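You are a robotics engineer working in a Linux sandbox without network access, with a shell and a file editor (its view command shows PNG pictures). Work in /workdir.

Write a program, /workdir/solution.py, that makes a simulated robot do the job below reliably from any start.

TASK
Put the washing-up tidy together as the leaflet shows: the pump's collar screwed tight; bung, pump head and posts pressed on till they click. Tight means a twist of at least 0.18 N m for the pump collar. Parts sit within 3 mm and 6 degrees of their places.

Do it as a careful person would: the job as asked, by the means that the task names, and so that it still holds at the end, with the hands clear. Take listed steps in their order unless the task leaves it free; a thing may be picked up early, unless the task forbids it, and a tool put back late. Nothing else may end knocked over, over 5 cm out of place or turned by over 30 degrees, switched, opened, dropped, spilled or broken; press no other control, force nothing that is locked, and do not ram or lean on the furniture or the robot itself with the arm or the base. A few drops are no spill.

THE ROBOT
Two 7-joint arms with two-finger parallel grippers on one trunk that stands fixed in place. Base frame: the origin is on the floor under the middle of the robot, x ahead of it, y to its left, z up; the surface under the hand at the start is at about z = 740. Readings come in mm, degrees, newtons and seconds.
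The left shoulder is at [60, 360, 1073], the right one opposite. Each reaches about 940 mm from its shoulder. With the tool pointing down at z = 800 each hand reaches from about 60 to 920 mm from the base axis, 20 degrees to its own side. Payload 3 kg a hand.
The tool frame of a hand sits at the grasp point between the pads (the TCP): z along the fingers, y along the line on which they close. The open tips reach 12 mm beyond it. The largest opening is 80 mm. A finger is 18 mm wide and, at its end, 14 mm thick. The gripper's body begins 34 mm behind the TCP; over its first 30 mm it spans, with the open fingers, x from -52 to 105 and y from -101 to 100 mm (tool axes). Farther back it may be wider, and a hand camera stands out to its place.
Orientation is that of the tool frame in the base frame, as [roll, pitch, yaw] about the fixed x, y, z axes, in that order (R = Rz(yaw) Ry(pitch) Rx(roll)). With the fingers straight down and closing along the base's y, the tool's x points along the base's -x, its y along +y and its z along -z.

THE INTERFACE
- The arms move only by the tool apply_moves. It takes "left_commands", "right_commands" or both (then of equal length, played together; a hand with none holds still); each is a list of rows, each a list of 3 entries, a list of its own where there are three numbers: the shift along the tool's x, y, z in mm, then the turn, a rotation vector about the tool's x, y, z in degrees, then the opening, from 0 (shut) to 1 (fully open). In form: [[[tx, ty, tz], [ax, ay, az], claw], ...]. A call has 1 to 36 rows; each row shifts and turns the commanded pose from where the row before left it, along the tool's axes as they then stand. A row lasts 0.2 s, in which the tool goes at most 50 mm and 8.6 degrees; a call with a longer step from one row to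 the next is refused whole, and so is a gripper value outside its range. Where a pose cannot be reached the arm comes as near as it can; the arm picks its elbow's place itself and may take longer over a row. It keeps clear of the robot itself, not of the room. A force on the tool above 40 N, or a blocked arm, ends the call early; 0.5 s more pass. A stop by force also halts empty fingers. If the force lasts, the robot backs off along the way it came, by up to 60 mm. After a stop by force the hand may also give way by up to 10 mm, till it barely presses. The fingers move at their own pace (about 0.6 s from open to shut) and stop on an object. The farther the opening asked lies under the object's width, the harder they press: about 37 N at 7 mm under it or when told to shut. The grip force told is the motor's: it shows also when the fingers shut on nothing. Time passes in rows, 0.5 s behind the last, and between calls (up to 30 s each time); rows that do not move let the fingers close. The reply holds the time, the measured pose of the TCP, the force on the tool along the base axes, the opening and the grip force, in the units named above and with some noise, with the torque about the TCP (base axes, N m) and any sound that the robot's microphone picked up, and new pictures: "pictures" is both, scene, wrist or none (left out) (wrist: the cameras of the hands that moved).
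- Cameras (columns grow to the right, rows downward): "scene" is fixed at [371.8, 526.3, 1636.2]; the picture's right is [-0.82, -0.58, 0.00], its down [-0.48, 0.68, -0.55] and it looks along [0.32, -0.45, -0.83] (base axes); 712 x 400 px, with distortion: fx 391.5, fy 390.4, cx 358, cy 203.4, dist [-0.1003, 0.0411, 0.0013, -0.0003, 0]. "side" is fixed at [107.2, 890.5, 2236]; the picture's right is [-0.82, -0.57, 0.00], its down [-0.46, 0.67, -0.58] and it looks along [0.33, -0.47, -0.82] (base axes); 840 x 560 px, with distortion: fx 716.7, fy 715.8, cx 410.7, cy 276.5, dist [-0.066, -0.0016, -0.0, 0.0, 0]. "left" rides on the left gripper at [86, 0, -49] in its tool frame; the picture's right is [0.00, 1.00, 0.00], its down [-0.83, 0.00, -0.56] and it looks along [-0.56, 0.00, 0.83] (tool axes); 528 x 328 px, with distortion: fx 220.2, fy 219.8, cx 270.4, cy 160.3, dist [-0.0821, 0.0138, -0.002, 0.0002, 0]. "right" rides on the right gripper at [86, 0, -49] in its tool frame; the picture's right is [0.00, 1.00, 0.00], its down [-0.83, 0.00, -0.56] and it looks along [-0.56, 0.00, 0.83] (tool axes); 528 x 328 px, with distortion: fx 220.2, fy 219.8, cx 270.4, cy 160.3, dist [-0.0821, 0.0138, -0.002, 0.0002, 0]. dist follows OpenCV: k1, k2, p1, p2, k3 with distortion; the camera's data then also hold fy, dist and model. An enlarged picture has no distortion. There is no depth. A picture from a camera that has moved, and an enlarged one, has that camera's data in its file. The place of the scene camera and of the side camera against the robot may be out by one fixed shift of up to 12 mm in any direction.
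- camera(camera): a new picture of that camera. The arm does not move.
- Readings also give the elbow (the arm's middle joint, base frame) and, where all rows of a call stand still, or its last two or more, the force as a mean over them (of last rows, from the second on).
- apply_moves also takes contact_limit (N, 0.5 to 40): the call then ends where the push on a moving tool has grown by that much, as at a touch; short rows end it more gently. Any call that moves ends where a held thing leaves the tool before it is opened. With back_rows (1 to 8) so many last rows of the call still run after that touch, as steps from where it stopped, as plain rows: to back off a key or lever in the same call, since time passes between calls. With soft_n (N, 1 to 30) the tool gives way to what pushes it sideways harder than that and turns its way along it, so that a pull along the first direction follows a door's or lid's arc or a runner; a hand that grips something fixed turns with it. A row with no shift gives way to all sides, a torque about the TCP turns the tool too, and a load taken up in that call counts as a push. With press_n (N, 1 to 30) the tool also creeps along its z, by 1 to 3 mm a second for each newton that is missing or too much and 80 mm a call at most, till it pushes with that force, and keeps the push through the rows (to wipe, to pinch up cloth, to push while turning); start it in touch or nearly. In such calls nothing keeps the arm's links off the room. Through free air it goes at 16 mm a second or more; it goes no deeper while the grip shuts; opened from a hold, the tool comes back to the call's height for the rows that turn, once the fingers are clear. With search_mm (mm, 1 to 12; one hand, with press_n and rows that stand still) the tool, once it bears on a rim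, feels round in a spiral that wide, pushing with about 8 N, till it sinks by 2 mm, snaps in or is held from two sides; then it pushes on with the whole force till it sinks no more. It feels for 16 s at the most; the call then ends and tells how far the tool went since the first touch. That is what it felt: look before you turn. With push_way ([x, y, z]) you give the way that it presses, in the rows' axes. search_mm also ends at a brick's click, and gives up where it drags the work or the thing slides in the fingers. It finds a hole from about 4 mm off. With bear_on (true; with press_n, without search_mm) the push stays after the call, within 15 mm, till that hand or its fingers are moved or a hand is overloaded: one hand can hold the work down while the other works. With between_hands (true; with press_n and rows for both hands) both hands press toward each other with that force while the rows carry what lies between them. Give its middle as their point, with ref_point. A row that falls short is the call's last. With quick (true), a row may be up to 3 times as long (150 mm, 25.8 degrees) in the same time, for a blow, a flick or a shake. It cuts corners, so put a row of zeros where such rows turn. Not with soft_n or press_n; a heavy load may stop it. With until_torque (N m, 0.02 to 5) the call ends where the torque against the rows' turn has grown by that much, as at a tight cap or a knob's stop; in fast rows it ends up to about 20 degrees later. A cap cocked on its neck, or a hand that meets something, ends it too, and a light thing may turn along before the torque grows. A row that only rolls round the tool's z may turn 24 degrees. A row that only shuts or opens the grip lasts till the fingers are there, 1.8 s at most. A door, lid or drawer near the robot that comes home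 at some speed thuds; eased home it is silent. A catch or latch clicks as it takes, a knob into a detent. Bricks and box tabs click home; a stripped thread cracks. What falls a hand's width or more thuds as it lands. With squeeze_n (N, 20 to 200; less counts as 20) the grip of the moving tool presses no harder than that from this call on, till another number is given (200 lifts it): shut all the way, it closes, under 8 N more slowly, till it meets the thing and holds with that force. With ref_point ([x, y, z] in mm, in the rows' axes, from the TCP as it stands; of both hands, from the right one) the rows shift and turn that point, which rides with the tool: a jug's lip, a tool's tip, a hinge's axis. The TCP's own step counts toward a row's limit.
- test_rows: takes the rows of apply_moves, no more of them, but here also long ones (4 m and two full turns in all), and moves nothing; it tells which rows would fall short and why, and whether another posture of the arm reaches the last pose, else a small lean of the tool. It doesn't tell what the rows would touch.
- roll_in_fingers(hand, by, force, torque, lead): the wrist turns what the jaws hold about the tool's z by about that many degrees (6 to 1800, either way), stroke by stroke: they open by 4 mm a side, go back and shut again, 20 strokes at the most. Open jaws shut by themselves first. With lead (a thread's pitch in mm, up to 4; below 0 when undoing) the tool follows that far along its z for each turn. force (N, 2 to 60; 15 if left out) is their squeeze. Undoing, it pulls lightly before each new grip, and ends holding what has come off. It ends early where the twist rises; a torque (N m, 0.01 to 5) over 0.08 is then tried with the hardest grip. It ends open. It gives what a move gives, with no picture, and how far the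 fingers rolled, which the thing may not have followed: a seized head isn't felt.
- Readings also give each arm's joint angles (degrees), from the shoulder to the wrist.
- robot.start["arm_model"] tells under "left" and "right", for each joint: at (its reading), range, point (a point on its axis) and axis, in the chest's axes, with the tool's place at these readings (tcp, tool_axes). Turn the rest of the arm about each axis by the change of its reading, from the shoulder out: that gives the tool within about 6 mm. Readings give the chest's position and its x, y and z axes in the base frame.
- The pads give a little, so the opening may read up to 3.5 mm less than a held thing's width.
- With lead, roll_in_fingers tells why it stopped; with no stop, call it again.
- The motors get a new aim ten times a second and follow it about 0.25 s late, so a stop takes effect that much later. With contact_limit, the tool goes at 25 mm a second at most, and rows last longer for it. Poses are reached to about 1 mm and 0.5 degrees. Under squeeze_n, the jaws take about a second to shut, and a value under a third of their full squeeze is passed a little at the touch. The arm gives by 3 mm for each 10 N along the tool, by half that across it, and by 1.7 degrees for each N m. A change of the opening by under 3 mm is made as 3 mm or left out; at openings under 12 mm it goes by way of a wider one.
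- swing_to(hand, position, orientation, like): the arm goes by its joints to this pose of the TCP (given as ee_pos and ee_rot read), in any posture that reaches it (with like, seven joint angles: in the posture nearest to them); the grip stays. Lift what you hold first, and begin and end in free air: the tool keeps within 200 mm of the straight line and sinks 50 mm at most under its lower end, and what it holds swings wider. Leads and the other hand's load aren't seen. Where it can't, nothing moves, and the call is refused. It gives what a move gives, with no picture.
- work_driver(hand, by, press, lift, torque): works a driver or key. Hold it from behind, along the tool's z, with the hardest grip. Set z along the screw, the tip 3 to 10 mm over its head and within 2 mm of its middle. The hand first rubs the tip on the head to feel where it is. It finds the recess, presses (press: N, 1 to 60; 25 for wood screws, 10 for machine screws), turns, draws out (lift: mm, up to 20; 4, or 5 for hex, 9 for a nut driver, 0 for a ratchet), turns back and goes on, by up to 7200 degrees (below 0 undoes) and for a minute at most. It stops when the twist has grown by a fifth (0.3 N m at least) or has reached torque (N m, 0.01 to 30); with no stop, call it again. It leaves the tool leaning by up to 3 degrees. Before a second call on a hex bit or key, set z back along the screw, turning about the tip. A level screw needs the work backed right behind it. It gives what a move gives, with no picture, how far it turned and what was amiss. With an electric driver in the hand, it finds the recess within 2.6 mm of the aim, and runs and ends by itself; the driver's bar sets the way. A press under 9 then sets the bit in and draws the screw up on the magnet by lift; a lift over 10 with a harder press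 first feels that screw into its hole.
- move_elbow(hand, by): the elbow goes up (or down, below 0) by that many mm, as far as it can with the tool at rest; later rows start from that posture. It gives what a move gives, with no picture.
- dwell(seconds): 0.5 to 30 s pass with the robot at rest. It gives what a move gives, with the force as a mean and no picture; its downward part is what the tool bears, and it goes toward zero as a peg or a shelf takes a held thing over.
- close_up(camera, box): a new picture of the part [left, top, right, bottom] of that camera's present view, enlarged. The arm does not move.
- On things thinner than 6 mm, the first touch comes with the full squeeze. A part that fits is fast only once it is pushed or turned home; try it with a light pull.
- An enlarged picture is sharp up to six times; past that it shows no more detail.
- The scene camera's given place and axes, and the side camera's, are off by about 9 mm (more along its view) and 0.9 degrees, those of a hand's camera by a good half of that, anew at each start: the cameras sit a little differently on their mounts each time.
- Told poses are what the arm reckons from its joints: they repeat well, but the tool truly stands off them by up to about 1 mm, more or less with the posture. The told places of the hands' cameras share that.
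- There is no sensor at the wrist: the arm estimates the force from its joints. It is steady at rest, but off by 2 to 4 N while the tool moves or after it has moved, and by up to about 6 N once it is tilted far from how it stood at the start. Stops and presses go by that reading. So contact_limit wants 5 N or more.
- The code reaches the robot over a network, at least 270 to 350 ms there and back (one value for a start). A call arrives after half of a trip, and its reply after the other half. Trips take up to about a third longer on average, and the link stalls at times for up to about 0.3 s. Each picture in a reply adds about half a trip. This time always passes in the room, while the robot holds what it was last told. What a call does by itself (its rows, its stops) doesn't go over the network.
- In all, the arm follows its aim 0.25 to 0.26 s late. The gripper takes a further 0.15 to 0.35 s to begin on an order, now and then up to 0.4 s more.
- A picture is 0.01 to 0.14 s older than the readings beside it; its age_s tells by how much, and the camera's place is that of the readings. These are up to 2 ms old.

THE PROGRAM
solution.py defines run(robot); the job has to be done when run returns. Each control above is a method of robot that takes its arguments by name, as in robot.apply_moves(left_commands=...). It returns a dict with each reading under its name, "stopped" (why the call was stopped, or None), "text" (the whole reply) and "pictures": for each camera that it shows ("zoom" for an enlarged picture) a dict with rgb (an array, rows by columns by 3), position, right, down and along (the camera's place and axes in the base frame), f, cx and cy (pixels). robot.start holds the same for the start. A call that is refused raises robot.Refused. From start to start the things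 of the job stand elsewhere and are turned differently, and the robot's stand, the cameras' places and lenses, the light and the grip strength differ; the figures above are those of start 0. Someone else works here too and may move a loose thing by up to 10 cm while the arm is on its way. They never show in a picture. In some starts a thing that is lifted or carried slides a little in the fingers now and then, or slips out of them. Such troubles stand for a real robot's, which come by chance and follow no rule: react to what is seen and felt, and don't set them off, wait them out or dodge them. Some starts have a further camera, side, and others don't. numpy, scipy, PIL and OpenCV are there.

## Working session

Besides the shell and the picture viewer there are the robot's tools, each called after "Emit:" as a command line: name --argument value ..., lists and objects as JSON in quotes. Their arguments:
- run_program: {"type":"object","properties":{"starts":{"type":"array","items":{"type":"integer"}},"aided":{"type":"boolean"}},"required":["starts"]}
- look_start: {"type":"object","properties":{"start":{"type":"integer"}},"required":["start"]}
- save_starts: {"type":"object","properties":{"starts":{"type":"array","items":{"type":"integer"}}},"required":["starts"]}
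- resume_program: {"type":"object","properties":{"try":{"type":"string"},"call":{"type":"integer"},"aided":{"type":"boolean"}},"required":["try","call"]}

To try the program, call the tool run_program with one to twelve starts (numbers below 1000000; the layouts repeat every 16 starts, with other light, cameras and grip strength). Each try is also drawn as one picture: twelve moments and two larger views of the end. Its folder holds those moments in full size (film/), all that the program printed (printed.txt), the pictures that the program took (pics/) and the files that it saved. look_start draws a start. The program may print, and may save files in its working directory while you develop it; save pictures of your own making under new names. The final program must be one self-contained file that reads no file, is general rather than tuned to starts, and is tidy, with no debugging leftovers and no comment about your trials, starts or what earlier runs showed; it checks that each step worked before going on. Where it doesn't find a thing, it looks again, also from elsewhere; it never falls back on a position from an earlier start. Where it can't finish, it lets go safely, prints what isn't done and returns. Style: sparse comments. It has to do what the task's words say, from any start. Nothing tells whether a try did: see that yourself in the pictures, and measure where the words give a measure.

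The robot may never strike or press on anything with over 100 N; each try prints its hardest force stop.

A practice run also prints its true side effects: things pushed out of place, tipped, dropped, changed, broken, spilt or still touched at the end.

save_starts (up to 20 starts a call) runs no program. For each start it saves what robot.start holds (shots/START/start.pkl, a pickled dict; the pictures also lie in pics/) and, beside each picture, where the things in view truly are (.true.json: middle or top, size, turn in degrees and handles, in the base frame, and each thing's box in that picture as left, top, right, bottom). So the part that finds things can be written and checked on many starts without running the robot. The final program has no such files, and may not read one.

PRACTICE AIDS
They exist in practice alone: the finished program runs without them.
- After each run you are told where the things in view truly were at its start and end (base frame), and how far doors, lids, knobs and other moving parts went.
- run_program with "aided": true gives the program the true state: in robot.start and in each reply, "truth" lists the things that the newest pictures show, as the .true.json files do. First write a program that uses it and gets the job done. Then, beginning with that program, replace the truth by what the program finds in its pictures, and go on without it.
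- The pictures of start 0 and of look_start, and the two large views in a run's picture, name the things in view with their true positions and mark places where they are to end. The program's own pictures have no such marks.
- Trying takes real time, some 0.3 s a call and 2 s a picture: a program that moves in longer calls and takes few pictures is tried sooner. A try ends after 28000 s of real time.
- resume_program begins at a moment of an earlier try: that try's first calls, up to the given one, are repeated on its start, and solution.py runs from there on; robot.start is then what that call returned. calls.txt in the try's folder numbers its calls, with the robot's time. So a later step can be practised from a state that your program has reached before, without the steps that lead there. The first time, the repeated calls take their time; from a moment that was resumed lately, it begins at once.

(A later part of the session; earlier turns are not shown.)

View /workdir/v/a.png

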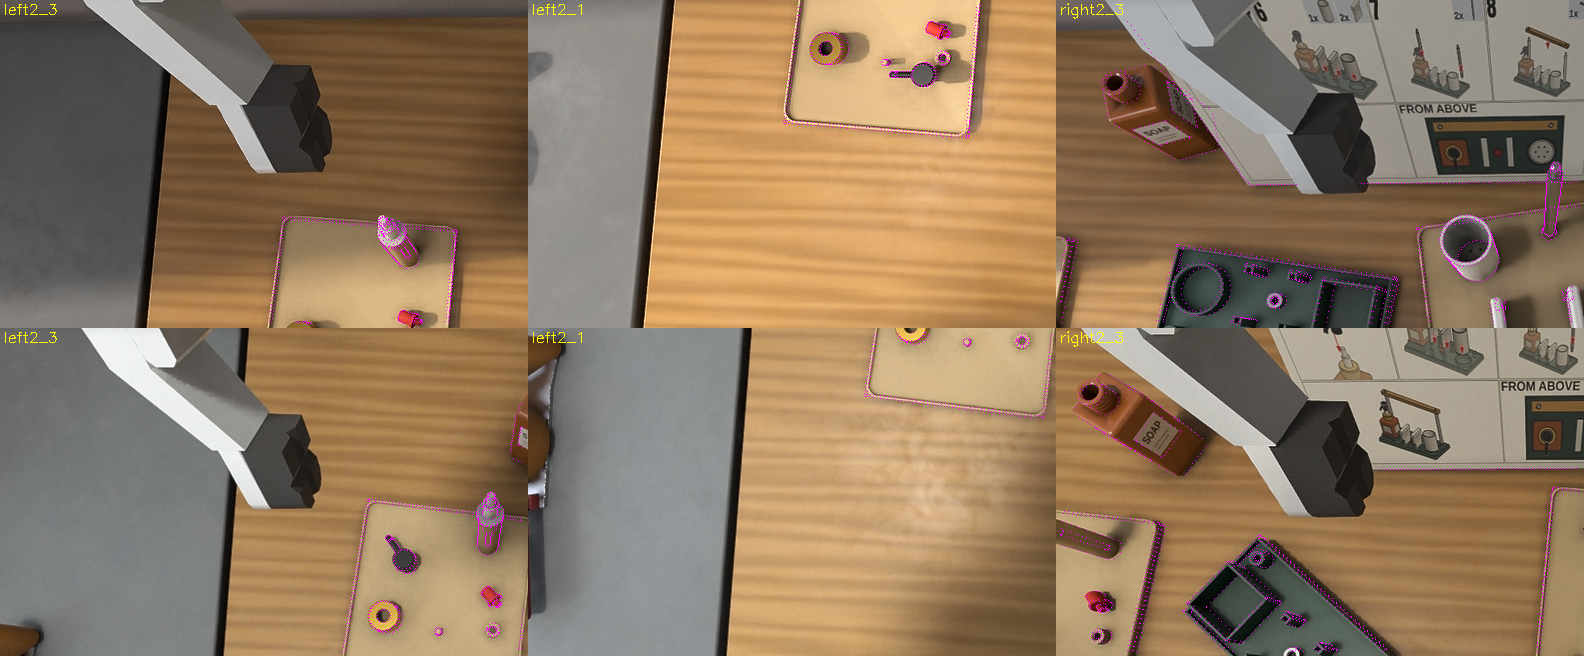

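```bash
cd /workdir && ls -la . src && cat src/a_geom.py src/b_models.py
```

```text
.:
total 160
drwxr-xr-x  8 agent agent  4096 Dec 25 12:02 .
drwxr-xr-x 22 root  root   4096 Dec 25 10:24 ..
-rw-r--r--  1 agent agent  5707 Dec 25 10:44 dev.py
-rw-r--r--  1 agent agent  4011 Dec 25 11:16 e1.py
-rw-r--r--  1 agent agent  1523 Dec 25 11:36 e2.py
-rw-r--r--  1 agent agent   935 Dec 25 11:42 e3.py
-rw-r--r--  1 agent agent   470 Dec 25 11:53 e4.py
-rw-r--r--  1 agent agent  3507 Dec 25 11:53 explore2.py
-rw-r--r--  1 agent agent  2306 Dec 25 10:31 explore_lib.py
-rw-r--r--  1 agent agent  1981 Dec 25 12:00 lib.py
-rw-r--r--  1 agent agent   585 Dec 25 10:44 m1.py
-rw-r--r--  1 agent agent  2396 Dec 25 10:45 m2.py
-rw-r--r--  1 agent agent  1014 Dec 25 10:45 m3.py
-rw-r--r--  1 agent agent   993 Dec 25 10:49 m4.py
-rw-r--r--  1 agent agent  1371 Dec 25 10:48 m5.py
-rw-r--r--  1 agent agent  3538 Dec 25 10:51 m6.py
-rw-r--r--  1 agent agent  1157 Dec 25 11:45 m7.py
-rw-r--r--  1 agent agent   722 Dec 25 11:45 m8.py
-rw-r--r--  1 agent agent   706 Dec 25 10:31 mont.py
-rw-r--r--  1 agent agent   794 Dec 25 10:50 o1
-rw-r--r--  1 agent agent   795 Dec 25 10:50 o2
-rw-r--r--  1 agent agent  1483 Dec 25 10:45 par_base.pkl
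-rw-r--r--  1 agent agent  3304 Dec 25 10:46 par_base2.pkl
-rw-r--r--  1 agent agent  3345 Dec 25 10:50 par_base3_18.6.pkl
-rw-r--r--  1 agent agent  3345 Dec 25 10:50 par_base3_19.3.pkl
-rw-r--r--  1 agent agent  3345 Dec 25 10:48 par_base3_20.5.pkl
drwxr-xr-x  2 agent agent  4096 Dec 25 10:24 pics
drwxr-xr-x 21 agent agent  4096 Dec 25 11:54 runs
drwxr-xr-x 18 agent agent  4096 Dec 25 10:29 shots
-rw-r--r--  1 agent agent 13737 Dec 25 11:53 solution.py
drwxr-xr-x  2 agent agent  4096 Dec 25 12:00 src
drwxr-xr-x  3 agent agent  4096 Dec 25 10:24 start0
-rw-r--r--  1 agent agent   650 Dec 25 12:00 t1.py
-rw-r--r--  1 agent agent  1231 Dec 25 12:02 t2.py
-rw-r--r--  1 agent agent   681 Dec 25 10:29 tt.py
drwxr-xr-x  2 agent agent  4096 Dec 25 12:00 v

src:
total 36
drwxr-xr-x 2 agent agent  4096 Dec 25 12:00 .
drwxr-xr-x 8 agent agent  4096 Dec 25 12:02 ..
-rw-r--r-- 1 agent agent 10113 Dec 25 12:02 a_geom.py
-rw-r--r-- 1 agent agent  3889 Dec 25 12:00 b_models.py
-rw-r--r-- 1 agent agent 10496 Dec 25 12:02 c_vision.py
"""Assembles the washing-up tidy. Lengths are mm, angles degrees, poses 4x4 matrices."""
import functools
import itertools

import cv2
import numpy as np
from scipy.optimize import least_squares
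from scipy.spatial.transform import Rotation

UP = np.array([0.0, 0.0, 1.0])
TABLE = 740.0


# ---------------------------------------------------------------- poses

def shift(x=0.0, y=0.0, z=0.0):
    T = np.eye(4)
    T[:3, 3] = x, y, z
    return T


def turn(axis, angle):
    i, j = {"x": (1, 2), "y": (2, 0), "z": (0, 1)}[axis]
    c, s = np.cos(np.radians(angle)), np.sin(np.radians(angle))
    T = np.eye(4)
    T[i, i], T[i, j], T[j, i], T[j, j] = c, -s, s, c
    return T


def pose(R, p):
    T = np.eye(4)
    T[:3, :3], T[:3, 3] = R, p
    return T


def inv(T):
    return pose(T[:3, :3].T, -T[:3, :3].T @ T[:3, 3])


def apply(T, points):
    return np.asarray(points, float) @ T[:3, :3].T + T[:3, 3]


def rotation(vector):
    return Rotation.from_rotvec(vector, degrees=True).as_matrix()


def rotvec(R):
    return Rotation.from_matrix(R[:3, :3]).as_rotvec(degrees=True)


def step(d):
    return pose(rotation(d[3:]), d[:3])


def unstep(T):
    return np.r_[T[:3, 3], rotvec(T)]


def unit(v):
    return v / np.maximum(np.linalg.norm(v, axis=-1, keepdims=True), 1e-9)


def angle(a, b):
    return float(np.degrees(np.arccos(np.clip(unit(a) @ unit(b), -1, 1))))


def aligning(a, b):
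    """The least rotation that takes direction a to b."""
    axis = np.cross(a, b)
    if np.linalg.norm(axis) < 1e-9:
        axis = np.cross(a, [0.6, 0.8, 0.01])
    return rotation(unit(axis) * angle(a, b))


def heading(v):
    return float(np.degrees(np.arctan2(v[1], v[0])))


def wrap(a, period=360):
    return (a + period / 2) % period - period / 2


def flat(T):
    return shift(*T[:2, 3], TABLE) @ turn("z", heading(T[:, 0]))


def gap(A, B):
    d = unstep(inv(A) @ B)
    return np.linalg.norm(d[:3]), np.linalg.norm(d[3:])


# ---------------------------------------------------------------- solids

def spread(length, pitch):
    n = max(1, int(round(length / pitch)))
    return (np.arange(n) + 0.5) / n


class Box:
    def __init__(self, x, y, z, radius=0.0, frame=np.eye(4)):
        limits = np.array([x, y, z], float)
        self.frame = frame @ shift(*limits.mean(1))
        self.half = np.abs(limits[:, 1] - limits[:, 0]) / 2
        self.radius = radius
        self.length = 8 * self.half.sum()

    def edges(self, eye, pitch):
        core = self.half - self.radius
        points, tangents = [], []
        for k in range(3):
            i, j = (k + 1) % 3, (k + 2) % 3
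            along = (spread(2 * core[k], pitch) * 2 - 1) * core[k]
            for a, b in itertools.product((-1, 1), repeat=2):
                corner = np.array([a * core[i], b * core[j]])
                offsets = [np.zeros(2)]
                if self.radius:
                    v = eye[[i, j]] - corner
                    half = np.arccos(min(1, self.radius / np.linalg.norm(v)))
                    limbs = np.arctan2(v[1], v[0]) + np.array([-half, half])
                    offsets = [n for n in np.c_[np.cos(limbs), np.sin(limbs)] if n[0] * a > 0 and n[1] * b > 0]
                for n in offsets:
                    p = np.zeros((len(along), 3))
                    p[:, k], p[:, [i, j]] = along, corner + n * self.radius
                    points.append(p)
                    tangents.append(np.tile(np.eye(3)[k], (len(p), 1)))
        return np.vstack(points + [np.zeros((0, 3))]), np.vstack(tangents + [np.zeros((0, 3))])

    def hit(self, eye, rays):
        half = np.maximum(self.half - 0.05 - 0.45 * self.radius, 0.01)
        rays = np.where(np.abs(rays) < 1e-9, 1e-9, rays)
        a, b = (-half - eye) / rays, (half - eye) / rays
        near, far = np.minimum(a, b).max(1), np.maximum(a, b).min(1)
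        return np.where((near < far) & (near > 0), near, np.inf)

    def distance(self, p):
        q = np.abs(p) - self.half + self.radius
        return np.linalg.norm(np.maximum(q, 0), axis=-1) + np.minimum(q.max(-1), 0) - self.radius

    def hulls(self):
        return [np.array(list(itertools.product((-1, 1), repeat=3))) * (self.half - 0.3 * self.radius)]

    def skin(self, pitch):
        axes = [np.linspace(-h, h, int(2 * h / pitch) + 2) for h in self.half - 0.25 * self.radius]
        p = np.stack(np.meshgrid(*axes), -1).reshape(-1, 3)
        return p[(np.abs(p) > self.half - 0.25 * self.radius - 1e-6).any(1)]


class Lathe:
    """A solid turned about z from a profile of (radius, z) corners."""

    def __init__(self, profile, frame=np.eye(4)):
        self.frame = frame
        self.profile = np.array(profile, float)
        self.sides = np.c_[self.profile[:-1], self.profile[1:]]
        self.half = np.array([self.profile[:, 0].max()] * 2 + [np.abs(self.profile[:, 1]).max()])
        self.length = 2 * np.pi * self.profile[:, 0].sum() + 2 * np.abs(np.diff(self.profile[:, 1])).sum()
        self.drums = [(max(r0, r1), min(z0, z1), max(z0, z1)) for r0, z0, r1, z1 in self.sides if z1 > z0]

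    @staticmethod
    def ring(r, z, a):
        return np.c_[r * np.cos(a), r * np.sin(a), np.broadcast_to(z, np.broadcast(r, z, a).shape)]

    def edges(self, eye, pitch):
        points, tangents = [], []
        for r, z in self.profile:
            if r > 0:
                a = spread(max(2 * np.pi * r, 12 * pitch), pitch) * 2 * np.pi
                points.append(self.ring(r, z, a))
                tangents.append(self.ring(1, 0, a + np.pi / 2))
        for r0, z0, r1, z1 in self.sides:
            if z1 - z0 > 1.2:
                c = (r0 + (eye[2] - z0) * (r1 - r0) / (z1 - z0)) / max(np.hypot(*eye[:2]), 1e-6)
                if abs(c) < 1:
                    s = spread(z1 - z0, pitch * 0.7)
                    for a in np.arctan2(eye[1], eye[0]) + np.array([-1, 1]) * np.arccos(c):
                        points.append(self.ring(r0 + s * (r1 - r0), z0 + s * (z1 - z0), a))
                        tangents.append(np.tile(unit(self.ring(r1 - r0, z1 - z0, a)), (len(s), 1)))
        return np.vstack(points), np.vstack(tangents)

    def hit(self, eye, rays):
        best = np.full(len(rays), np.inf)
        dz = np.where(np.abs(rays[:, 2]) < 1e-9, 1e-9, rays[:, 2])
        dd, ed, ee = (rays[:, :2] ** 2).sum(1), rays[:, :2] @ eye[:2], eye[:2] @ eye[:2]
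        for r0, z0, r1, z1 in self.sides:
            if abs(z1 - z0) < 1e-6:
                t = (z0 - eye[2]) / dz
                rr = ee + 2 * t * ed + t * t * dd
                found = [(t, (rr >= min(r0, r1) ** 2) & (rr <= max(r0, r1) ** 2))]
            else:
                slope = (r1 - r0) / (z1 - z0)
                r = r0 + slope * (eye[2] - z0) - 0.02 * np.sign(z1 - z0)
                a, b, c = dd - (slope * dz) ** 2 + 1e-12, ed - r * slope * dz, ee - r * r
                root = np.sqrt(np.maximum(b * b - a * c, 0))
                found = [(t, (root > 0) & ((eye[2] + t * dz - z0) * (eye[2] + t * dz - z1) <= 0))
                         for t in ((-b - root) / a, (-b + root) / a)]
            for t, on in found:
                best = np.where(on & (t > 0) & (t < best), t, best)
        return best

    def distance(self, p):
        radial, best = np.hypot(p[..., 0], p[..., 1]), np.inf
        for r, z0, z1 in self.drums:
            a, b = radial - r, np.maximum(z0 - p[..., 2], p[..., 2] - z1)
            best = np.minimum(best, np.hypot(np.maximum(a, 0), np.maximum(b, 0)) + np.minimum(np.maximum(a, b), 0))
        return best

    def hulls(self):
        a = np.arange(16) * np.pi / 8
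        return [np.r_[self.ring(r0, z0, a), self.ring(r1, z1, a)] for r0, z0, r1, z1 in self.sides if z1 > z0]

    def skin(self, pitch):
        points = []
        for r0, z0, r1, z1 in self.sides:
            for s in np.linspace(0, 1, int(np.hypot(r1 - r0, z1 - z0) / pitch) + 2)[:-1]:
                r = r0 + s * (r1 - r0)
                a = spread(2 * np.pi * r, min(pitch, r + 0.1)) * 2 * np.pi
                points.append(self.ring(r, z0 + s * (z1 - z0), a))
        return np.vstack(points)


def rod(radius, z0, z1, frame=np.eye(4)):
    return Lathe([(0, z0), (radius, z0), (radius, z1), (0, z1)], frame)


class Shape:
    def __init__(self, *solids):
        self.solids = solids
        self.backs = [inv(s.frame) for s in solids]
        self.hulls = [apply(s.frame, h) for s in solids for h in s.hulls()]
        self.corners = np.vstack(self.hulls)
        self.middle = (self.corners.min(0) + self.corners.max(0)) / 2
        self.reach = np.linalg.norm(self.corners - self.middle, axis=1).max()
        self.length = sum(s.length for s in solids)
        self.skins = {}

    def skin(self, pitch):
        if pitch not in self.skins:
            p = np.vstack([apply(s.frame, s.skin(pitch)) for s in self.solids])
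            self.skins[pitch] = p[np.unique(np.round(p / (0.5 * pitch)), axis=0, return_index=True)[1]]
        return self.skins[pitch]

    def distance(self, points):
        return np.min([s.distance(apply(b, points)) for s, b in zip(self.solids, self.backs)], axis=0)

    def hides(self, eye, points, slack=0.4):
        length = np.linalg.norm(points - eye, axis=1)
        rays = (points - eye) / length[:, None]
        hidden = np.zeros(len(points), bool)
        for solid, back in zip(self.solids, self.backs):
            e, r = apply(back, eye), rays @ back[:3, :3].T
            near = np.flatnonzero(~hidden & (e @ e - (r @ e) ** 2 < solid.half @ solid.half))
            if len(near):
                hidden[near] = solid.hit(e, r[near]) < length[near] - slack
        return hidden

    def edges(self, eye, pitch):
        """Points and tangents of the creases and outlines that are seen from the eye."""
        points, tangents = [], []
        for solid, back in zip(self.solids, self.backs):
            p, t = solid.edges(apply(back, eye), pitch)
            points.append(apply(solid.frame, p))
            tangents.append(t @ solid.frame[:3, :3].T)
        points, tangents = np.vstack(points), np.vstack(tangents)
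        seen = ~self.hides(eye, points)
        return points[seen], tangents[seen]


# ---------------------------------------------------------------- the kit and the hand

def walls(x, y, thick, z, frame=np.eye(4)):
    return ([Box((-x, x), (s * (y - thick), s * y), z, frame=frame) for s in (1, -1)]
            + [Box((s * (x - thick), s * x), (-y, y), z, frame=frame) for s in (1, -1)])


def socket(x, y, top):
    return Lathe([(9.05, FLOOR), (9.05, top), (5.55, top), (4.33, top - 1.3), (4.33, FLOOR)], shift(x, y))


def channel(x, side):
    at = shift(x, ROW)
    cheeks = [Box((s * 2.72, s * 5.55), (side * 25.9, side * 35.3), (FLOOR, 36.9), frame=at) for s in (1, -1)]
    return cheeks + [Box((-5.55, 5.55), (side * 32.5, side * 35.3), (FLOOR, 36.9), frame=at)]


def tray(x, y, *fixtures):
    return Shape(Box((-x, x), (-y, y), (0, 5)), *walls(x, y, 3, (4, 8.5)), *fixtures)


FLOOR, ROW, WELL, SLOT, RING, BOSS = 12.7, -12.3, -90.1, 25.7, 90.3, (107.8, 43.1)

BASE = Shape(
    Box((-130, 130), (-60, 60), (0, FLOOR), 1.5), *walls(132.3, 60.5, 2.7, (FLOOR - 1, 18)),
    *walls(32.25, 32.25, 2.65, (FLOOR, 34.8), shift(WELL, ROW)),
    *[solid for x in (-SLOT, SLOT) for side in (1, -1) for solid in channel(x, side)],
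    socket(-BOSS[0], BOSS[1], 26.4), socket(*BOSS, 26.4), socket(0, ROW, 20.2),
    Lathe([(30.8, FLOOR), (30.8, 23.3), (27.3, 23.3), (27.3, FLOOR)], shift(RING, ROW)))
FLASK = Shape(
    Box((-28, 28), (-28, 28), (0, 83), 4.6), Lathe([(13.2, 83), (13.2, 96), (9.4, 96), (9.4, 83)]),
    *[Box((-18.5, 18.5), (27.95, 28.1), (33.5, 65.3), frame=turn("z", a)) for a in (0, 90, 180, 270)])
BUNG = Shape(Lathe([(0, 0), (3, 0), (4, 1), (4, 7), (9, 7), (9, 10), (7, 10), (7, 24.8), (6, 26), (0, 26)]))
TUBE = Shape(Lathe([(0, 0), (2.9, 0), (2.9, 45.5), (7.8, 53), (7.8, 82), (13.5, 82), (13.5, 85), (7.3, 85), (7.3, 104),
                    (6.4, 105), (4, 105), (4, 119), (3, 120), (0, 120)]))
COLLAR = Shape(Lathe([(14.5, 15), (14.5, 0), (18, 0), (18, 16.8), (16.8, 18), (7.8, 18), (7.8, 15), (14.5, 15)]))
HEAD = Shape(
    Lathe([(0, 13), (4.3, 13), (4.3, 0), (9, 0), (9, 16), (13, 16), (13, 26.2), (11.4, 28), (0, 28)]),
    rod(3.5, 10, 29, shift(z=22) @ turn("x", 90)), rod(3.5, 1, 10, shift(0, -29, 22) @ turn("x", 125)))
CUP = Shape(Lathe([(0, 0), (26, 0), (26, 78), (23, 78), (23, 3), (0, 3)]))
DIVIDER = Shape(Box((-6, 6), (-31, 31), (52, 64), 4), Box((-2, 2), (-31, 31), (0, 53)))
POST = Shape(Lathe([(0, 0), (3, 0), (4, 1.2), (4, 13), (6.5, 13), (6.5, 150), (4, 150), (4, 161.8), (3, 163), (0, 163)]))
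BAR = Shape(Box((-118, 118), (-9, 9), (0, 12)),
            *[Lathe([(4.8, 12.02), (4.8, -0.02)], shift(s * 108)) for s in (1, -1)])
PUMP_TRAY = tray(105, 115, Lathe([(12.4, 5), (12.4, 91), (8.5, 91), (8.5, 5)], shift(50, 76)),
                 Lathe([(7.5, 5), (7.5, 13), (4.5, 13), (4.5, 5)], shift(69, -28)), rod(3.8, 5, 15, shift(5, -38)))
RAIL_TRAY = tray(127.5, 125, *[rod(8.5, 5, 19, shift(x, 95)) for x in (30, 85)],
                 *[Box((x - 5.5, x + 5.5), (y - 5, y + 5), (5, 17)) for x in (-40, 40) for y in (-45, 15)],
                 *[Box((x - 4, x + 4), (-115, -85), (5, 12)) for x in (-62, 62)])
LEAFLET = Shape(Box((-210, 210), (0, 3), (0, 297), frame=shift(0, -96, 1) @ turn("x", -27)))

DOWN = turn("y", 180)
MOUNT = shift(86, 0, -49) @ turn("y", -34.2) @ turn("z", 90)
PALM = Shape(Box((-23, 23), (-103, 103), (-112, -34), 5), Box((-53, -22), (-16, 16), (-84, -42)),
             Box((75, 114), (-16, 16), (-89, -47)), Box((20, 80), (-9, 9), (-104, -68)),
             rod(46, -260, -105), Box((-22, 22), (-92, 92), (-170, -112)))


@functools.lru_cache(None)
def fingers(opening):
    y = opening / 2
    return Shape(*[Box((-half, half), (s * (y + inner), s * (y + outer)), z) for s in (1, -1)
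                   for half, inner, outer, z in ((9.3, 0, 14.5, (-9, 12.3)), (10, 9, 20, (-17, -8)),
                                                 (10.5, 13, 25, (-26, -16)), (11, 10, 28, (-36, -25)))])
```

```bash
cd /workdir && cat src/c_vision.py lib.py t2.py explore2.py
```

```text
# ---------------------------------------------------------------- fitting shapes to pictures

class View:
    """An enlarged picture of a hand's camera, with what was in front of the scene when it was taken."""
    BINS = 8

    def __init__(self, picture, lens, screens):
        u, _, vt = np.linalg.svd(np.c_[picture["right"], picture["down"], picture["along"]])
        self.told, self.lens, self.screens = pose(u @ vt, picture["position"]), lens, screens
        self.f, self.centre = picture["f"], np.array([picture["cx"], picture["cy"]]) - 0.5
        self.rgb = np.ascontiguousarray(picture["rgb"], np.uint8)
        self.size = np.array(self.rgb.shape[1::-1])
        self.maps = {}

    @property
    def camera(self):
        return self.told @ step(self.lens.offset)

    def image(self):
        return cv2.GaussianBlur(self.rgb.astype(np.float32), (0, 0), 0.7)

    def edge_distance(self):
        """For each direction, the distance to the nearest edge that runs that way."""
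        smooth = cv2.GaussianBlur(self.image, (0, 0), 0.7)
        gx, gy = cv2.Sobel(smooth, -1, 1, 0) / 8, cv2.Sobel(smooth, -1, 0, 1) / 8
        a, b, c = (gx * gx).mean(2), (gx * gy).mean(2), (gy * gy).mean(2)
        way = 0.5 * np.arctan2(2 * b, a - c)
        strength = np.sqrt(np.hypot(a - c, 2 * b)) * np.sqrt(110 / (smooth.mean(2) + 20))
        low = max(1.0, 2.5 * np.percentile(strength, 35))
        dx, dy = (np.int16(50 * strength * g(way)) for g in (np.cos, np.sin))
        edge = cv2.Canny(dx, dy, 50 * low, 90 * low, L2gradient=True) > 0
        bins = way * self.BINS / np.pi
        return np.stack([cv2.distanceTransform(np.uint8(~(edge & (np.abs(wrap(bins - k, self.BINS)) < 1))),
                                               cv2.DIST_L2, 3) for k in range(self.BINS)]).astype(np.float16)

    def support(self, blur):
        """How much nearer to an edge each pixel is than its neighbours are on the whole."""
        if blur not in self.maps:
            near = np.exp(-0.5 * np.minimum(self.edge_distance.astype(np.float32) / blur, 5) ** 2)
            span = (int(8 * blur) + 9,) * 2
            self.maps[blur] = np.stack([m - 0.7 * cv2.blur(m, span) for m in near]).astype(np.float16)
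        return self.maps[blur]

    def project(self, points, camera=None):
        q = apply(inv(self.camera if camera is None else camera), points)
        return q[..., :2] / np.maximum(q[..., 2:], 1e-3) * self.f + self.centre

    def inside(self, uv, margin=4):
        return ((uv >= margin) & (uv < self.size - 1 - margin)).all(-1)

    def hidden(self, points, others=()):
        eye, out = self.camera[:3, 3], np.zeros(len(points), bool)
        rays = unit(points - eye)
        for shape, T in [*self.screens, *others]:
            to = apply(T, shape.middle) - eye
            near = np.flatnonzero(~out & (to @ to - np.maximum(rays @ to, 0) ** 2 < shape.reach ** 2))
            if len(near):
                out[near] = shape.hides(apply(inv(T), eye), apply(inv(T), points[near]), 1.0)
        return out

    def outline(self, shape, T, others, count):
        """The edges of a shape that should show: world points, pixels and normals in the picture."""
        eye = apply(inv(T), self.camera[:3, 3])
        pitch = max(3 * np.linalg.norm(eye - shape.middle) / self.f, shape.length / count)
        points, tangents = shape.edges(eye, pitch)
        points, tangents = apply(T, points), tangents @ T[:3, :3].T
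        uv = self.project(points)
        keep = np.flatnonzero(self.inside(uv))
        keep = keep[~self.hidden(points[keep], others)]
        along = unit(self.project(points[keep] + 0.1 * tangents[keep]) - uv[keep])
        return points[keep], uv[keep], np.c_[-along[:, 1], along[:, 0]]

    def bin(self, normals):
        return np.round(np.arctan2(normals[:, 1], normals[:, 0]) * self.BINS / np.pi).astype(int) % self.BINS

    def flow(self, points, frame):
        """Pixels per mm and per degree as the points move with a frame: points by 2 by 6."""
        uv = self.project(points)
        local = apply(inv(frame), points)
        return np.stack([self.project(apply(frame @ nudge, local)) - uv for nudge in NUDGES], -1) / 1e-3

    def nearest_edge(self, uv, normals, span):
        """Offsets along the normals to the best edge within the span, and how clear each is."""
        offsets = np.arange(-span - 1.5, span + 1.6, 0.5)
        along, profile = np.c_[-normals[:, 1], normals[:, 0]], 0
        for side in (-1.5, -0.5, 0.5, 1.5):
            at = np.float32(uv[:, None] + offsets[:, None] * normals[:, None] + side * along[:, None])
            profile = profile + cv2.remap(self.image, at, None, cv2.INTER_CUBIC, borderMode=cv2.BORDER_REPLICATE) / 4
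        slope = np.linalg.norm(profile[:, 2:] - profile[:, :-2], axis=2)
        before, peak, after, offsets = slope[:, :-2], slope[:, 1:-1], slope[:, 2:], offsets[2:-2]
        worth = ((peak >= after) & (peak > before)) * peak / (peak + 8) * np.exp(-0.5 * (offsets / (0.6 * span)) ** 2)
        best = np.arange(len(uv)), worth.argmax(1)
        a, b, c = before[best], peak[best], after[best]
        clear = (worth[best] > 0) * np.clip((b - 2) / 8, 0, 1)
        return (offsets[best[1]] + 0.25 * (a - c) / np.minimum(a - 2 * b + c, -1e-6)) * (clear > 0), clear

    def match(self, shape, T, others=()):
        """The share of the shape's edges that the picture bears out, and how many points were checked."""
        _, uv, normals = self.outline(shape, T, others, 400)
        u, v = np.round(uv).astype(int).T
        near = self.edge_distance[self.bin(normals), v, u] < 1.5
        return (near.mean() if len(near) else 0.0), len(near)


NUDGES = [step(d) for d in 1e-3 * np.eye(6)]
SAMPLES = np.random.default_rng(0).uniform(-1, 1, (4000, 6))
SAMPLES[0] = 0


def hunt(views, shape, T, frame, doubt, others):
    """Coarse to fine search for the pose whose outline lies on edges; doubt is the range along and about the frame."""
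    doubt = np.array(doubt, float)
    held, reach, total = inv(frame) @ T, doubt.copy(), np.zeros(6)
    for count in (3000, 1000, 600, 400, 400, 400):
        here = frame @ step(total)
        tries = SAMPLES[:count] * reach
        score, blurs = -0.02 * (((total + tries) / doubt) ** 2).sum(1), []
        for view in views:
            points, uv, normals = view.outline(shape, here @ held, others, 170)
            if len(uv) < 8:
                continue
            flow = view.flow(points, here)
            travel = np.sqrt(((flow * reach) ** 2).sum((1, 2)).mean())
            blurs.append(1.2 * 2 ** int(np.clip(np.log2(travel / 5), 0, 3)))
            moved = (uv + 0.5).astype(np.float32) + np.float32(tries @ flow.reshape(-1, 6).T).reshape(count, -1, 2)
            u, v = np.moveaxis(np.clip(moved.astype(int), 0, view.size - 1), -1, 0)
            score += view.support(blurs[-1])[view.bin(normals), v, u].sum(1, np.float32) / (len(uv) + 30)
        total += tries[score.argmax()]
        reach *= 0.45
        if count < 1000 and max(blurs, default=0) < 1.3:
            break
    return frame @ step(total) @ held


def polish(views, shape, T, frame, prior, sigma, others=(), lenses=(), spans=(3, 2, 2)):
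    """Least squares on the edges, drawn toward a prior pose by sigma; the given lenses' offsets are fitted too."""
    held = inv(frame) @ prior
    weights = np.concatenate([sigma] + [lens.SIGMA for lens in lenses]) ** -2.0
    for span in spans:
        here = T @ inv(held)
        H = np.diag(weights)
        g = -weights * np.concatenate([unstep(inv(frame) @ here)] + [lens.offset for lens in lenses])
        for view in views:
            points, uv, normals = view.outline(shape, T, others, 900)
            if len(uv) < 8:
                continue
            offsets, clear = view.nearest_edge(uv, normals, span)
            J = np.zeros((len(uv), len(g)))
            J[:, :6] = np.einsum("nij,ni->nj", view.flow(points, here), normals)
            if view.lens in lenses:
                k = 6 + 6 * lenses.index(view.lens)
                J[:, k:k + 6] = -np.einsum("nij,ni->nj", view.flow(points, view.camera), normals)
            scale = max(0.6, span / 3.5)
            w = clear / (1 + (offsets / scale) ** 2) ** 2 / scale ** 2 * min(0.3, 60 / len(uv))
            H += J.T @ (J * w[:, None])
            g += J.T @ (w * offsets)
        change = np.linalg.solve(H, g)
        T = here @ step(change[:6]) @ held
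        for k, lens in enumerate(lenses):
            lens.offset = lens.offset + change[6 + 6 * k:12 + 6 * k]
    return T


def fit(views, shape, T, doubt, others=(), frame=None):
    """The pose near T that fits the views best, and the share of its edges that each view bears out."""
    if frame is None:
        frame = shift(*apply(T, shape.middle))
    found = polish(views, shape, hunt(views, shape, T, frame, doubt, others), frame, T, np.array(doubt) / 2, others)
    return found, [view.match(shape, found, others) for view in views]


class Lens:
    """What is learnt about a hand's camera: how it sits off its told place, and how the table looks in it."""
    SIGMA = np.array([4, 4, 4, 0.5, 0.5, 0.5])

    def __init__(self):
        self.offset = np.zeros(6)
        self.wood = None


def calibrate(views, T, doubt):
    """Fits the base and the offsets of the cameras that saw it; returns the base's pose."""
    seen = []
    for view in views:
        own, ((share, count),) = fit([view], BASE, T, doubt)
        if share > 0.42 and count > 60:
            points, uv, _ = view.outline(BASE, own, (), 100)
            seen.append((view, apply(inv(own), points), uv))
    if not seen:
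        return None
    views, lenses = [s[0] for s in seen], list({id(s[0].lens): s[0].lens for s in seen}.values())
    frame, prior, sigma = shift(*T[:2, 3], TABLE), flat(T), np.array([20, 20, 0.5, 0.1, 0.1, 5])

    def placed(x):
        for k, lens in enumerate(lenses):
            lens.offset = x[6 + 6 * k:12 + 6 * k]
        return frame @ step(x[:6]) @ inv(frame) @ prior

    def misfit(x):
        B = placed(x)
        errors = [(view.project(apply(B, local)) - uv).ravel() * 2 / len(uv) ** 0.5 for view, local, uv in seen]
        return np.concatenate(errors + [x / np.concatenate([sigma] + [lens.SIGMA for lens in lenses])])

    T = placed(least_squares(misfit, np.zeros(6 + 6 * len(lenses)), loss="soft_l1", max_nfev=15).x)
    return polish(views, BASE, T, frame, prior, sigma, lenses=lenses)
import glob,pickle,json,time,os
os.environ['OMP_NUM_THREADS']='1'
exec(compile(''.join(open(f).read() for f in sorted(glob.glob('/workdir/src/[a-z]_*.py'))),'/workdir/v/all.py','exec'))
open('/workdir/v/all.py','w').write(''.join(open(f).read() for f in sorted(glob.glob('/workdir/src/[a-z]_*.py'))))
np.set_printoptions(suppress=True,precision=2,linewidth=200)
SH={'tidy base':BASE,'square soap flask':FLASK,'pump tube':TUBE,'sponge divider':DIVIDER,'brush holder':CUP,'bamboo bar':BAR,'pump collar':COLLAR,'pump head':HEAD,'drain bung':BUNG,'rail post':POST,'pump insert':PUMP_TRAY,'rail insert':RAIL_TRAY,'tidy leaflet':LEAFLET}
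def overlay(v,items,sc=1,col=(255,0,255),name='',others=()):
    im=cv2.resize(v.rgb[:,:,::-1],None,fx=sc,fy=sc,interpolation=cv2.INTER_CUBIC)
    for sh,T in items:
        _,uv,_=v.outline(sh,T,others,1500)
        for u in np.round((uv+.5)*sc-.5).astype(int): im[u[1]:u[1]+1+(sc>1.6),u[0]:u[0]+1+(sc>1.6)]=col
    im=im[::-1,::-1].copy(); cv2.putText(im,name,(3,14),0,.5,(0,255,255),1)
    return im
def sheet(ims,cols,f='/workdir/v/a.png'):
    ims=list(ims)
    while len(ims)%cols: ims.append(ims[0]*0)
    cv2.imwrite(f,np.vstack([np.hstack(ims[i:i+cols]) for i in range(0,len(ims),cols)]))
def load(run):
    S=pickle.load(open(f'/workdir/runs/{run}/shots.pkl','rb')); L={h:Lens() for h in('left','right')}; V={}; tr={}
    for k,p in S.items():
        if 'dist' in p: continue
        V[k]=View(p,L[p['hand']],[(fingers(round(p['ws'][p['hand']])-1),p['tool'])] if 'ws' in p else [])
        for t in p.get('truth') or []: tr[(t['name'],tuple(np.round(np.array(t['centre'])/20)))]=t
    return V,L,[t for t in tr.values() if t['name'] in SH]
def truepose(t,tilt=None):
    sh=SH[t['name']]; T=turn('z',t['yaw']); mid=sh.middle.copy()
    if t['name']=='pump head': mid=np.array([0,-13,14])
    if t['name']=='tidy leaflet': mid=np.array([0,0,133])
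    if tilt is not None: T=T@tilt
    return shift(*(np.array(t['centre'])-T[:3,:3]@mid))@T
from lib import *
import sys
ims=[]
for run in sorted(glob.glob('runs/010*')):
    V,L,tr=load(run[5:]); t0=time.time()
    b=truepose([t for t in tr if t['name']=='tidy base'][0]); b[2,3]=740
    vs=[v for k,v in V.items() if v.match(BASE,b)[1]>100]
    T=calibrate(vs,b,[14,14,8,.5,.5,2]); d=T[:3,3]-b[:3,3]
    print(run,round(time.time()-t0,1),d,L['left'].offset,L['right'].offset)
    items=[]
    for t in tr:
        sh=SH[t['name']]; best=None
        for tilt in ([turn('x',96.5),turn('x',-96.5),turn('y',96.5),turn('y',-96.5)] if t['tilt']>80 else [None]):
            P=shift(*d)@truepose(t,tilt); vv=[v for v in V.values() if v.match(sh,P)[1]>12][:12]
            F,m=fit(vv,sh,P,[3,3,3]+([4,4,4] if sh is BAR else [.5,.5,2])); q=np.mean([a for a,n in m])
            if best is None or q>best[0]: best=(q,F,P,tilt)
        items.append((t['name'],best[1])); print('   %s %.2f'%(t['name'][-7:],best[0]),np.round(unstep(inv(best[2])@best[1]),1)[[0,1,2,5]] if run[-1] in '35' else '',end=';')
    print()
    pickle.dump(({h:L[h].offset for h in L},items),open(run+'/labels.pkl','wb'))
    if run[-1] in '35': ims+=[overlay(V[k],[(SH[n],T) for n,T in items],name=k) for k in('left2_3','left2_1','right2_3')]
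sheet(ims,3)
import pickle
DOWN=turn('y',180)
class Lost(Exception): pass
class X:
    def __init__(s,robot):
        s.robot=robot; s.r=robot.start; s.shots={}; s.G={h:min(80,s.r[h+'_grip_width']) for h in('left','right')}
        s.aim={h:s.at(h) for h in s.G}
    def at(s,h): return pose(Rotation.from_euler('xyz',s.r[h+'_ee_rot'],degrees=True).as_matrix(),s.r[h+'_ee_pos'])
    def rep(s,h,tag):
        r=s.r; ex={k:v for k,v in r.items() if not k.startswith(('left_','right_','chest','left joints','right joints')) and k not in('text','pictures','clock','truth','stopped','stops so far','arm_model','taken')}
        print('  ',tag,np.round(r[h+'_ee_pos'],1),np.round(r[h+'_ee_rot'],1),'F',r[h+'_force'],'T',r[h+'_wrist_torque'],'w',r[h+'_grip_width'],r[h+'_gripper_force'],r['stopped'] or '',ex or '')
    def rows(s,h,rs,tag=None,**kw):
        s.r=s.robot.apply_moves(**{h+'_commands':rs},pictures='none',**kw)
        if tag or s.r['stopped']: s.rep(h,tag)
        if 'left the tool' in (s.r['stopped'] or ''): raise Lost
    def go(s,h,T,g=None,v=30,**kw):
        if g is not None: s.G[h]=g
        A=s.aim[h]; d=unstep(inv(A)@T); n=int(np.ceil(max(np.linalg.norm(d[:3])/v,np.linalg.norm(d[3:])/8,.1)))
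        w=np.r_[.3,.65,np.ones(n),.65,.3] if n>1 else np.ones(1); f=np.r_[0,np.cumsum(w)]/w.sum()
        P=[A@step(d*k) for k in f]; rs=[[list(e[:3]),list(e[3:]),s.G[h]/80] for e in [unstep(inv(a)@b) for a,b in zip(P,P[1:])]]
        for i in range(0,len(rs),36): s.rows(h,rs[i:i+36],**kw)
        s.aim[h]=T
        e=gap(s.at(h),T)
        if e[0]>1.5 or e[1]>.8: print('   off',h,np.round(e,1),s.r[h+'_joint angles']); s.aim[h]=s.at(h)
    def fine(s,h,T):
        s.go(h,T,v=12)
        for i in range(2):
            e=inv(s.at(h))@T
            if np.linalg.norm(e[:3,3])<.4: break
            d=unstep(e); s.rows(h,[[list(d[:3]),list(d[3:]),s.G[h]/80]])
        print('   fine',np.round(unstep(inv(T)@s.at(h)),2)); s.aim[h]=s.at(h)
    def still(s,h): return [[0,0,0],[0,0,0],s.G[h]/80]
    def grip(s,h,w): s.G[h]=w; s.rows(h,[s.still(h)]*2,'grip')
    def down(s,h,d,lim=5,st=3):
        R=s.at(h)[:3,:3]; n=int(np.ceil(d/st))
        s.rows(h,[[list(R.T@[0,0,-d/n]),[0,0,0],s.G[h]/80]]*n,'down',contact_limit=lim); s.aim[h]=s.at(h)
    def press(s,h,f,n=6,**kw):
        R=s.at(h)[:3,:3]
        s.rows(h,[s.still(h)]*n,f'press{f}',press_n=f,push_way=list(R.T@[0,0,-1]),**kw); s.aim[h]=shift(z=-.3*max(0,s.r[h+'_force'][2]))@s.at(h)
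    def relax(s,h): s.go(h,s.at(h))
    def up(s,h,z,**kw): T=s.aim[h].copy(); T[2,3]=z; s.go(h,T,**kw)
    def zoom(s,name,h,P,k):
        c=s.robot.start['pictures'].get(h); C=s.at(h)@shift(86,0,-49)@turn('y',-34.2)@turn('z',90)
        q=apply(inv(C),P); x,y=q[:2]/q[2]; r2=x*x+y*y; m=1-.08*r2+.014*r2*r2
        u,v=268+220*x*m,162+220*y*m; W,H=528,328
        u=np.clip(u,W/k/2,W-W/k/2);v=np.clip(v,H/k/2,H-H/k/2)
        r=s.robot.close_up(camera=h,box=[u-W/k/2,v-H/k/2,u+W/k/2,v+H/k/2]); p=r['pictures']['zoom']
        p.update(hand=h,tool=s.at(h),tools={a:s.at(a) for a in s.G},ws={a:s.r[a+'_grip_width'] for a in s.G},truth=r.get('truth')); s.shots[name]=p
        cv2.imwrite(name+'.png',p['rgb'][:,:,::-1])
    def truth(s,names):
        r=s.robot.camera(camera='scene'); print('   truth',[(t['name'],t['centre'],t['yaw'],t['tilt'],t['foot_top_z']) for t in r['truth'] if any(n in t['name'] for n in names)])
    def save(s): pickle.dump(s.shots,open('shots.pkl','wb'))
def P(p,yaw=0,pitch=0): return shift(*p)@turn('z',yaw)@turn('y',-pitch)@DOWN
```

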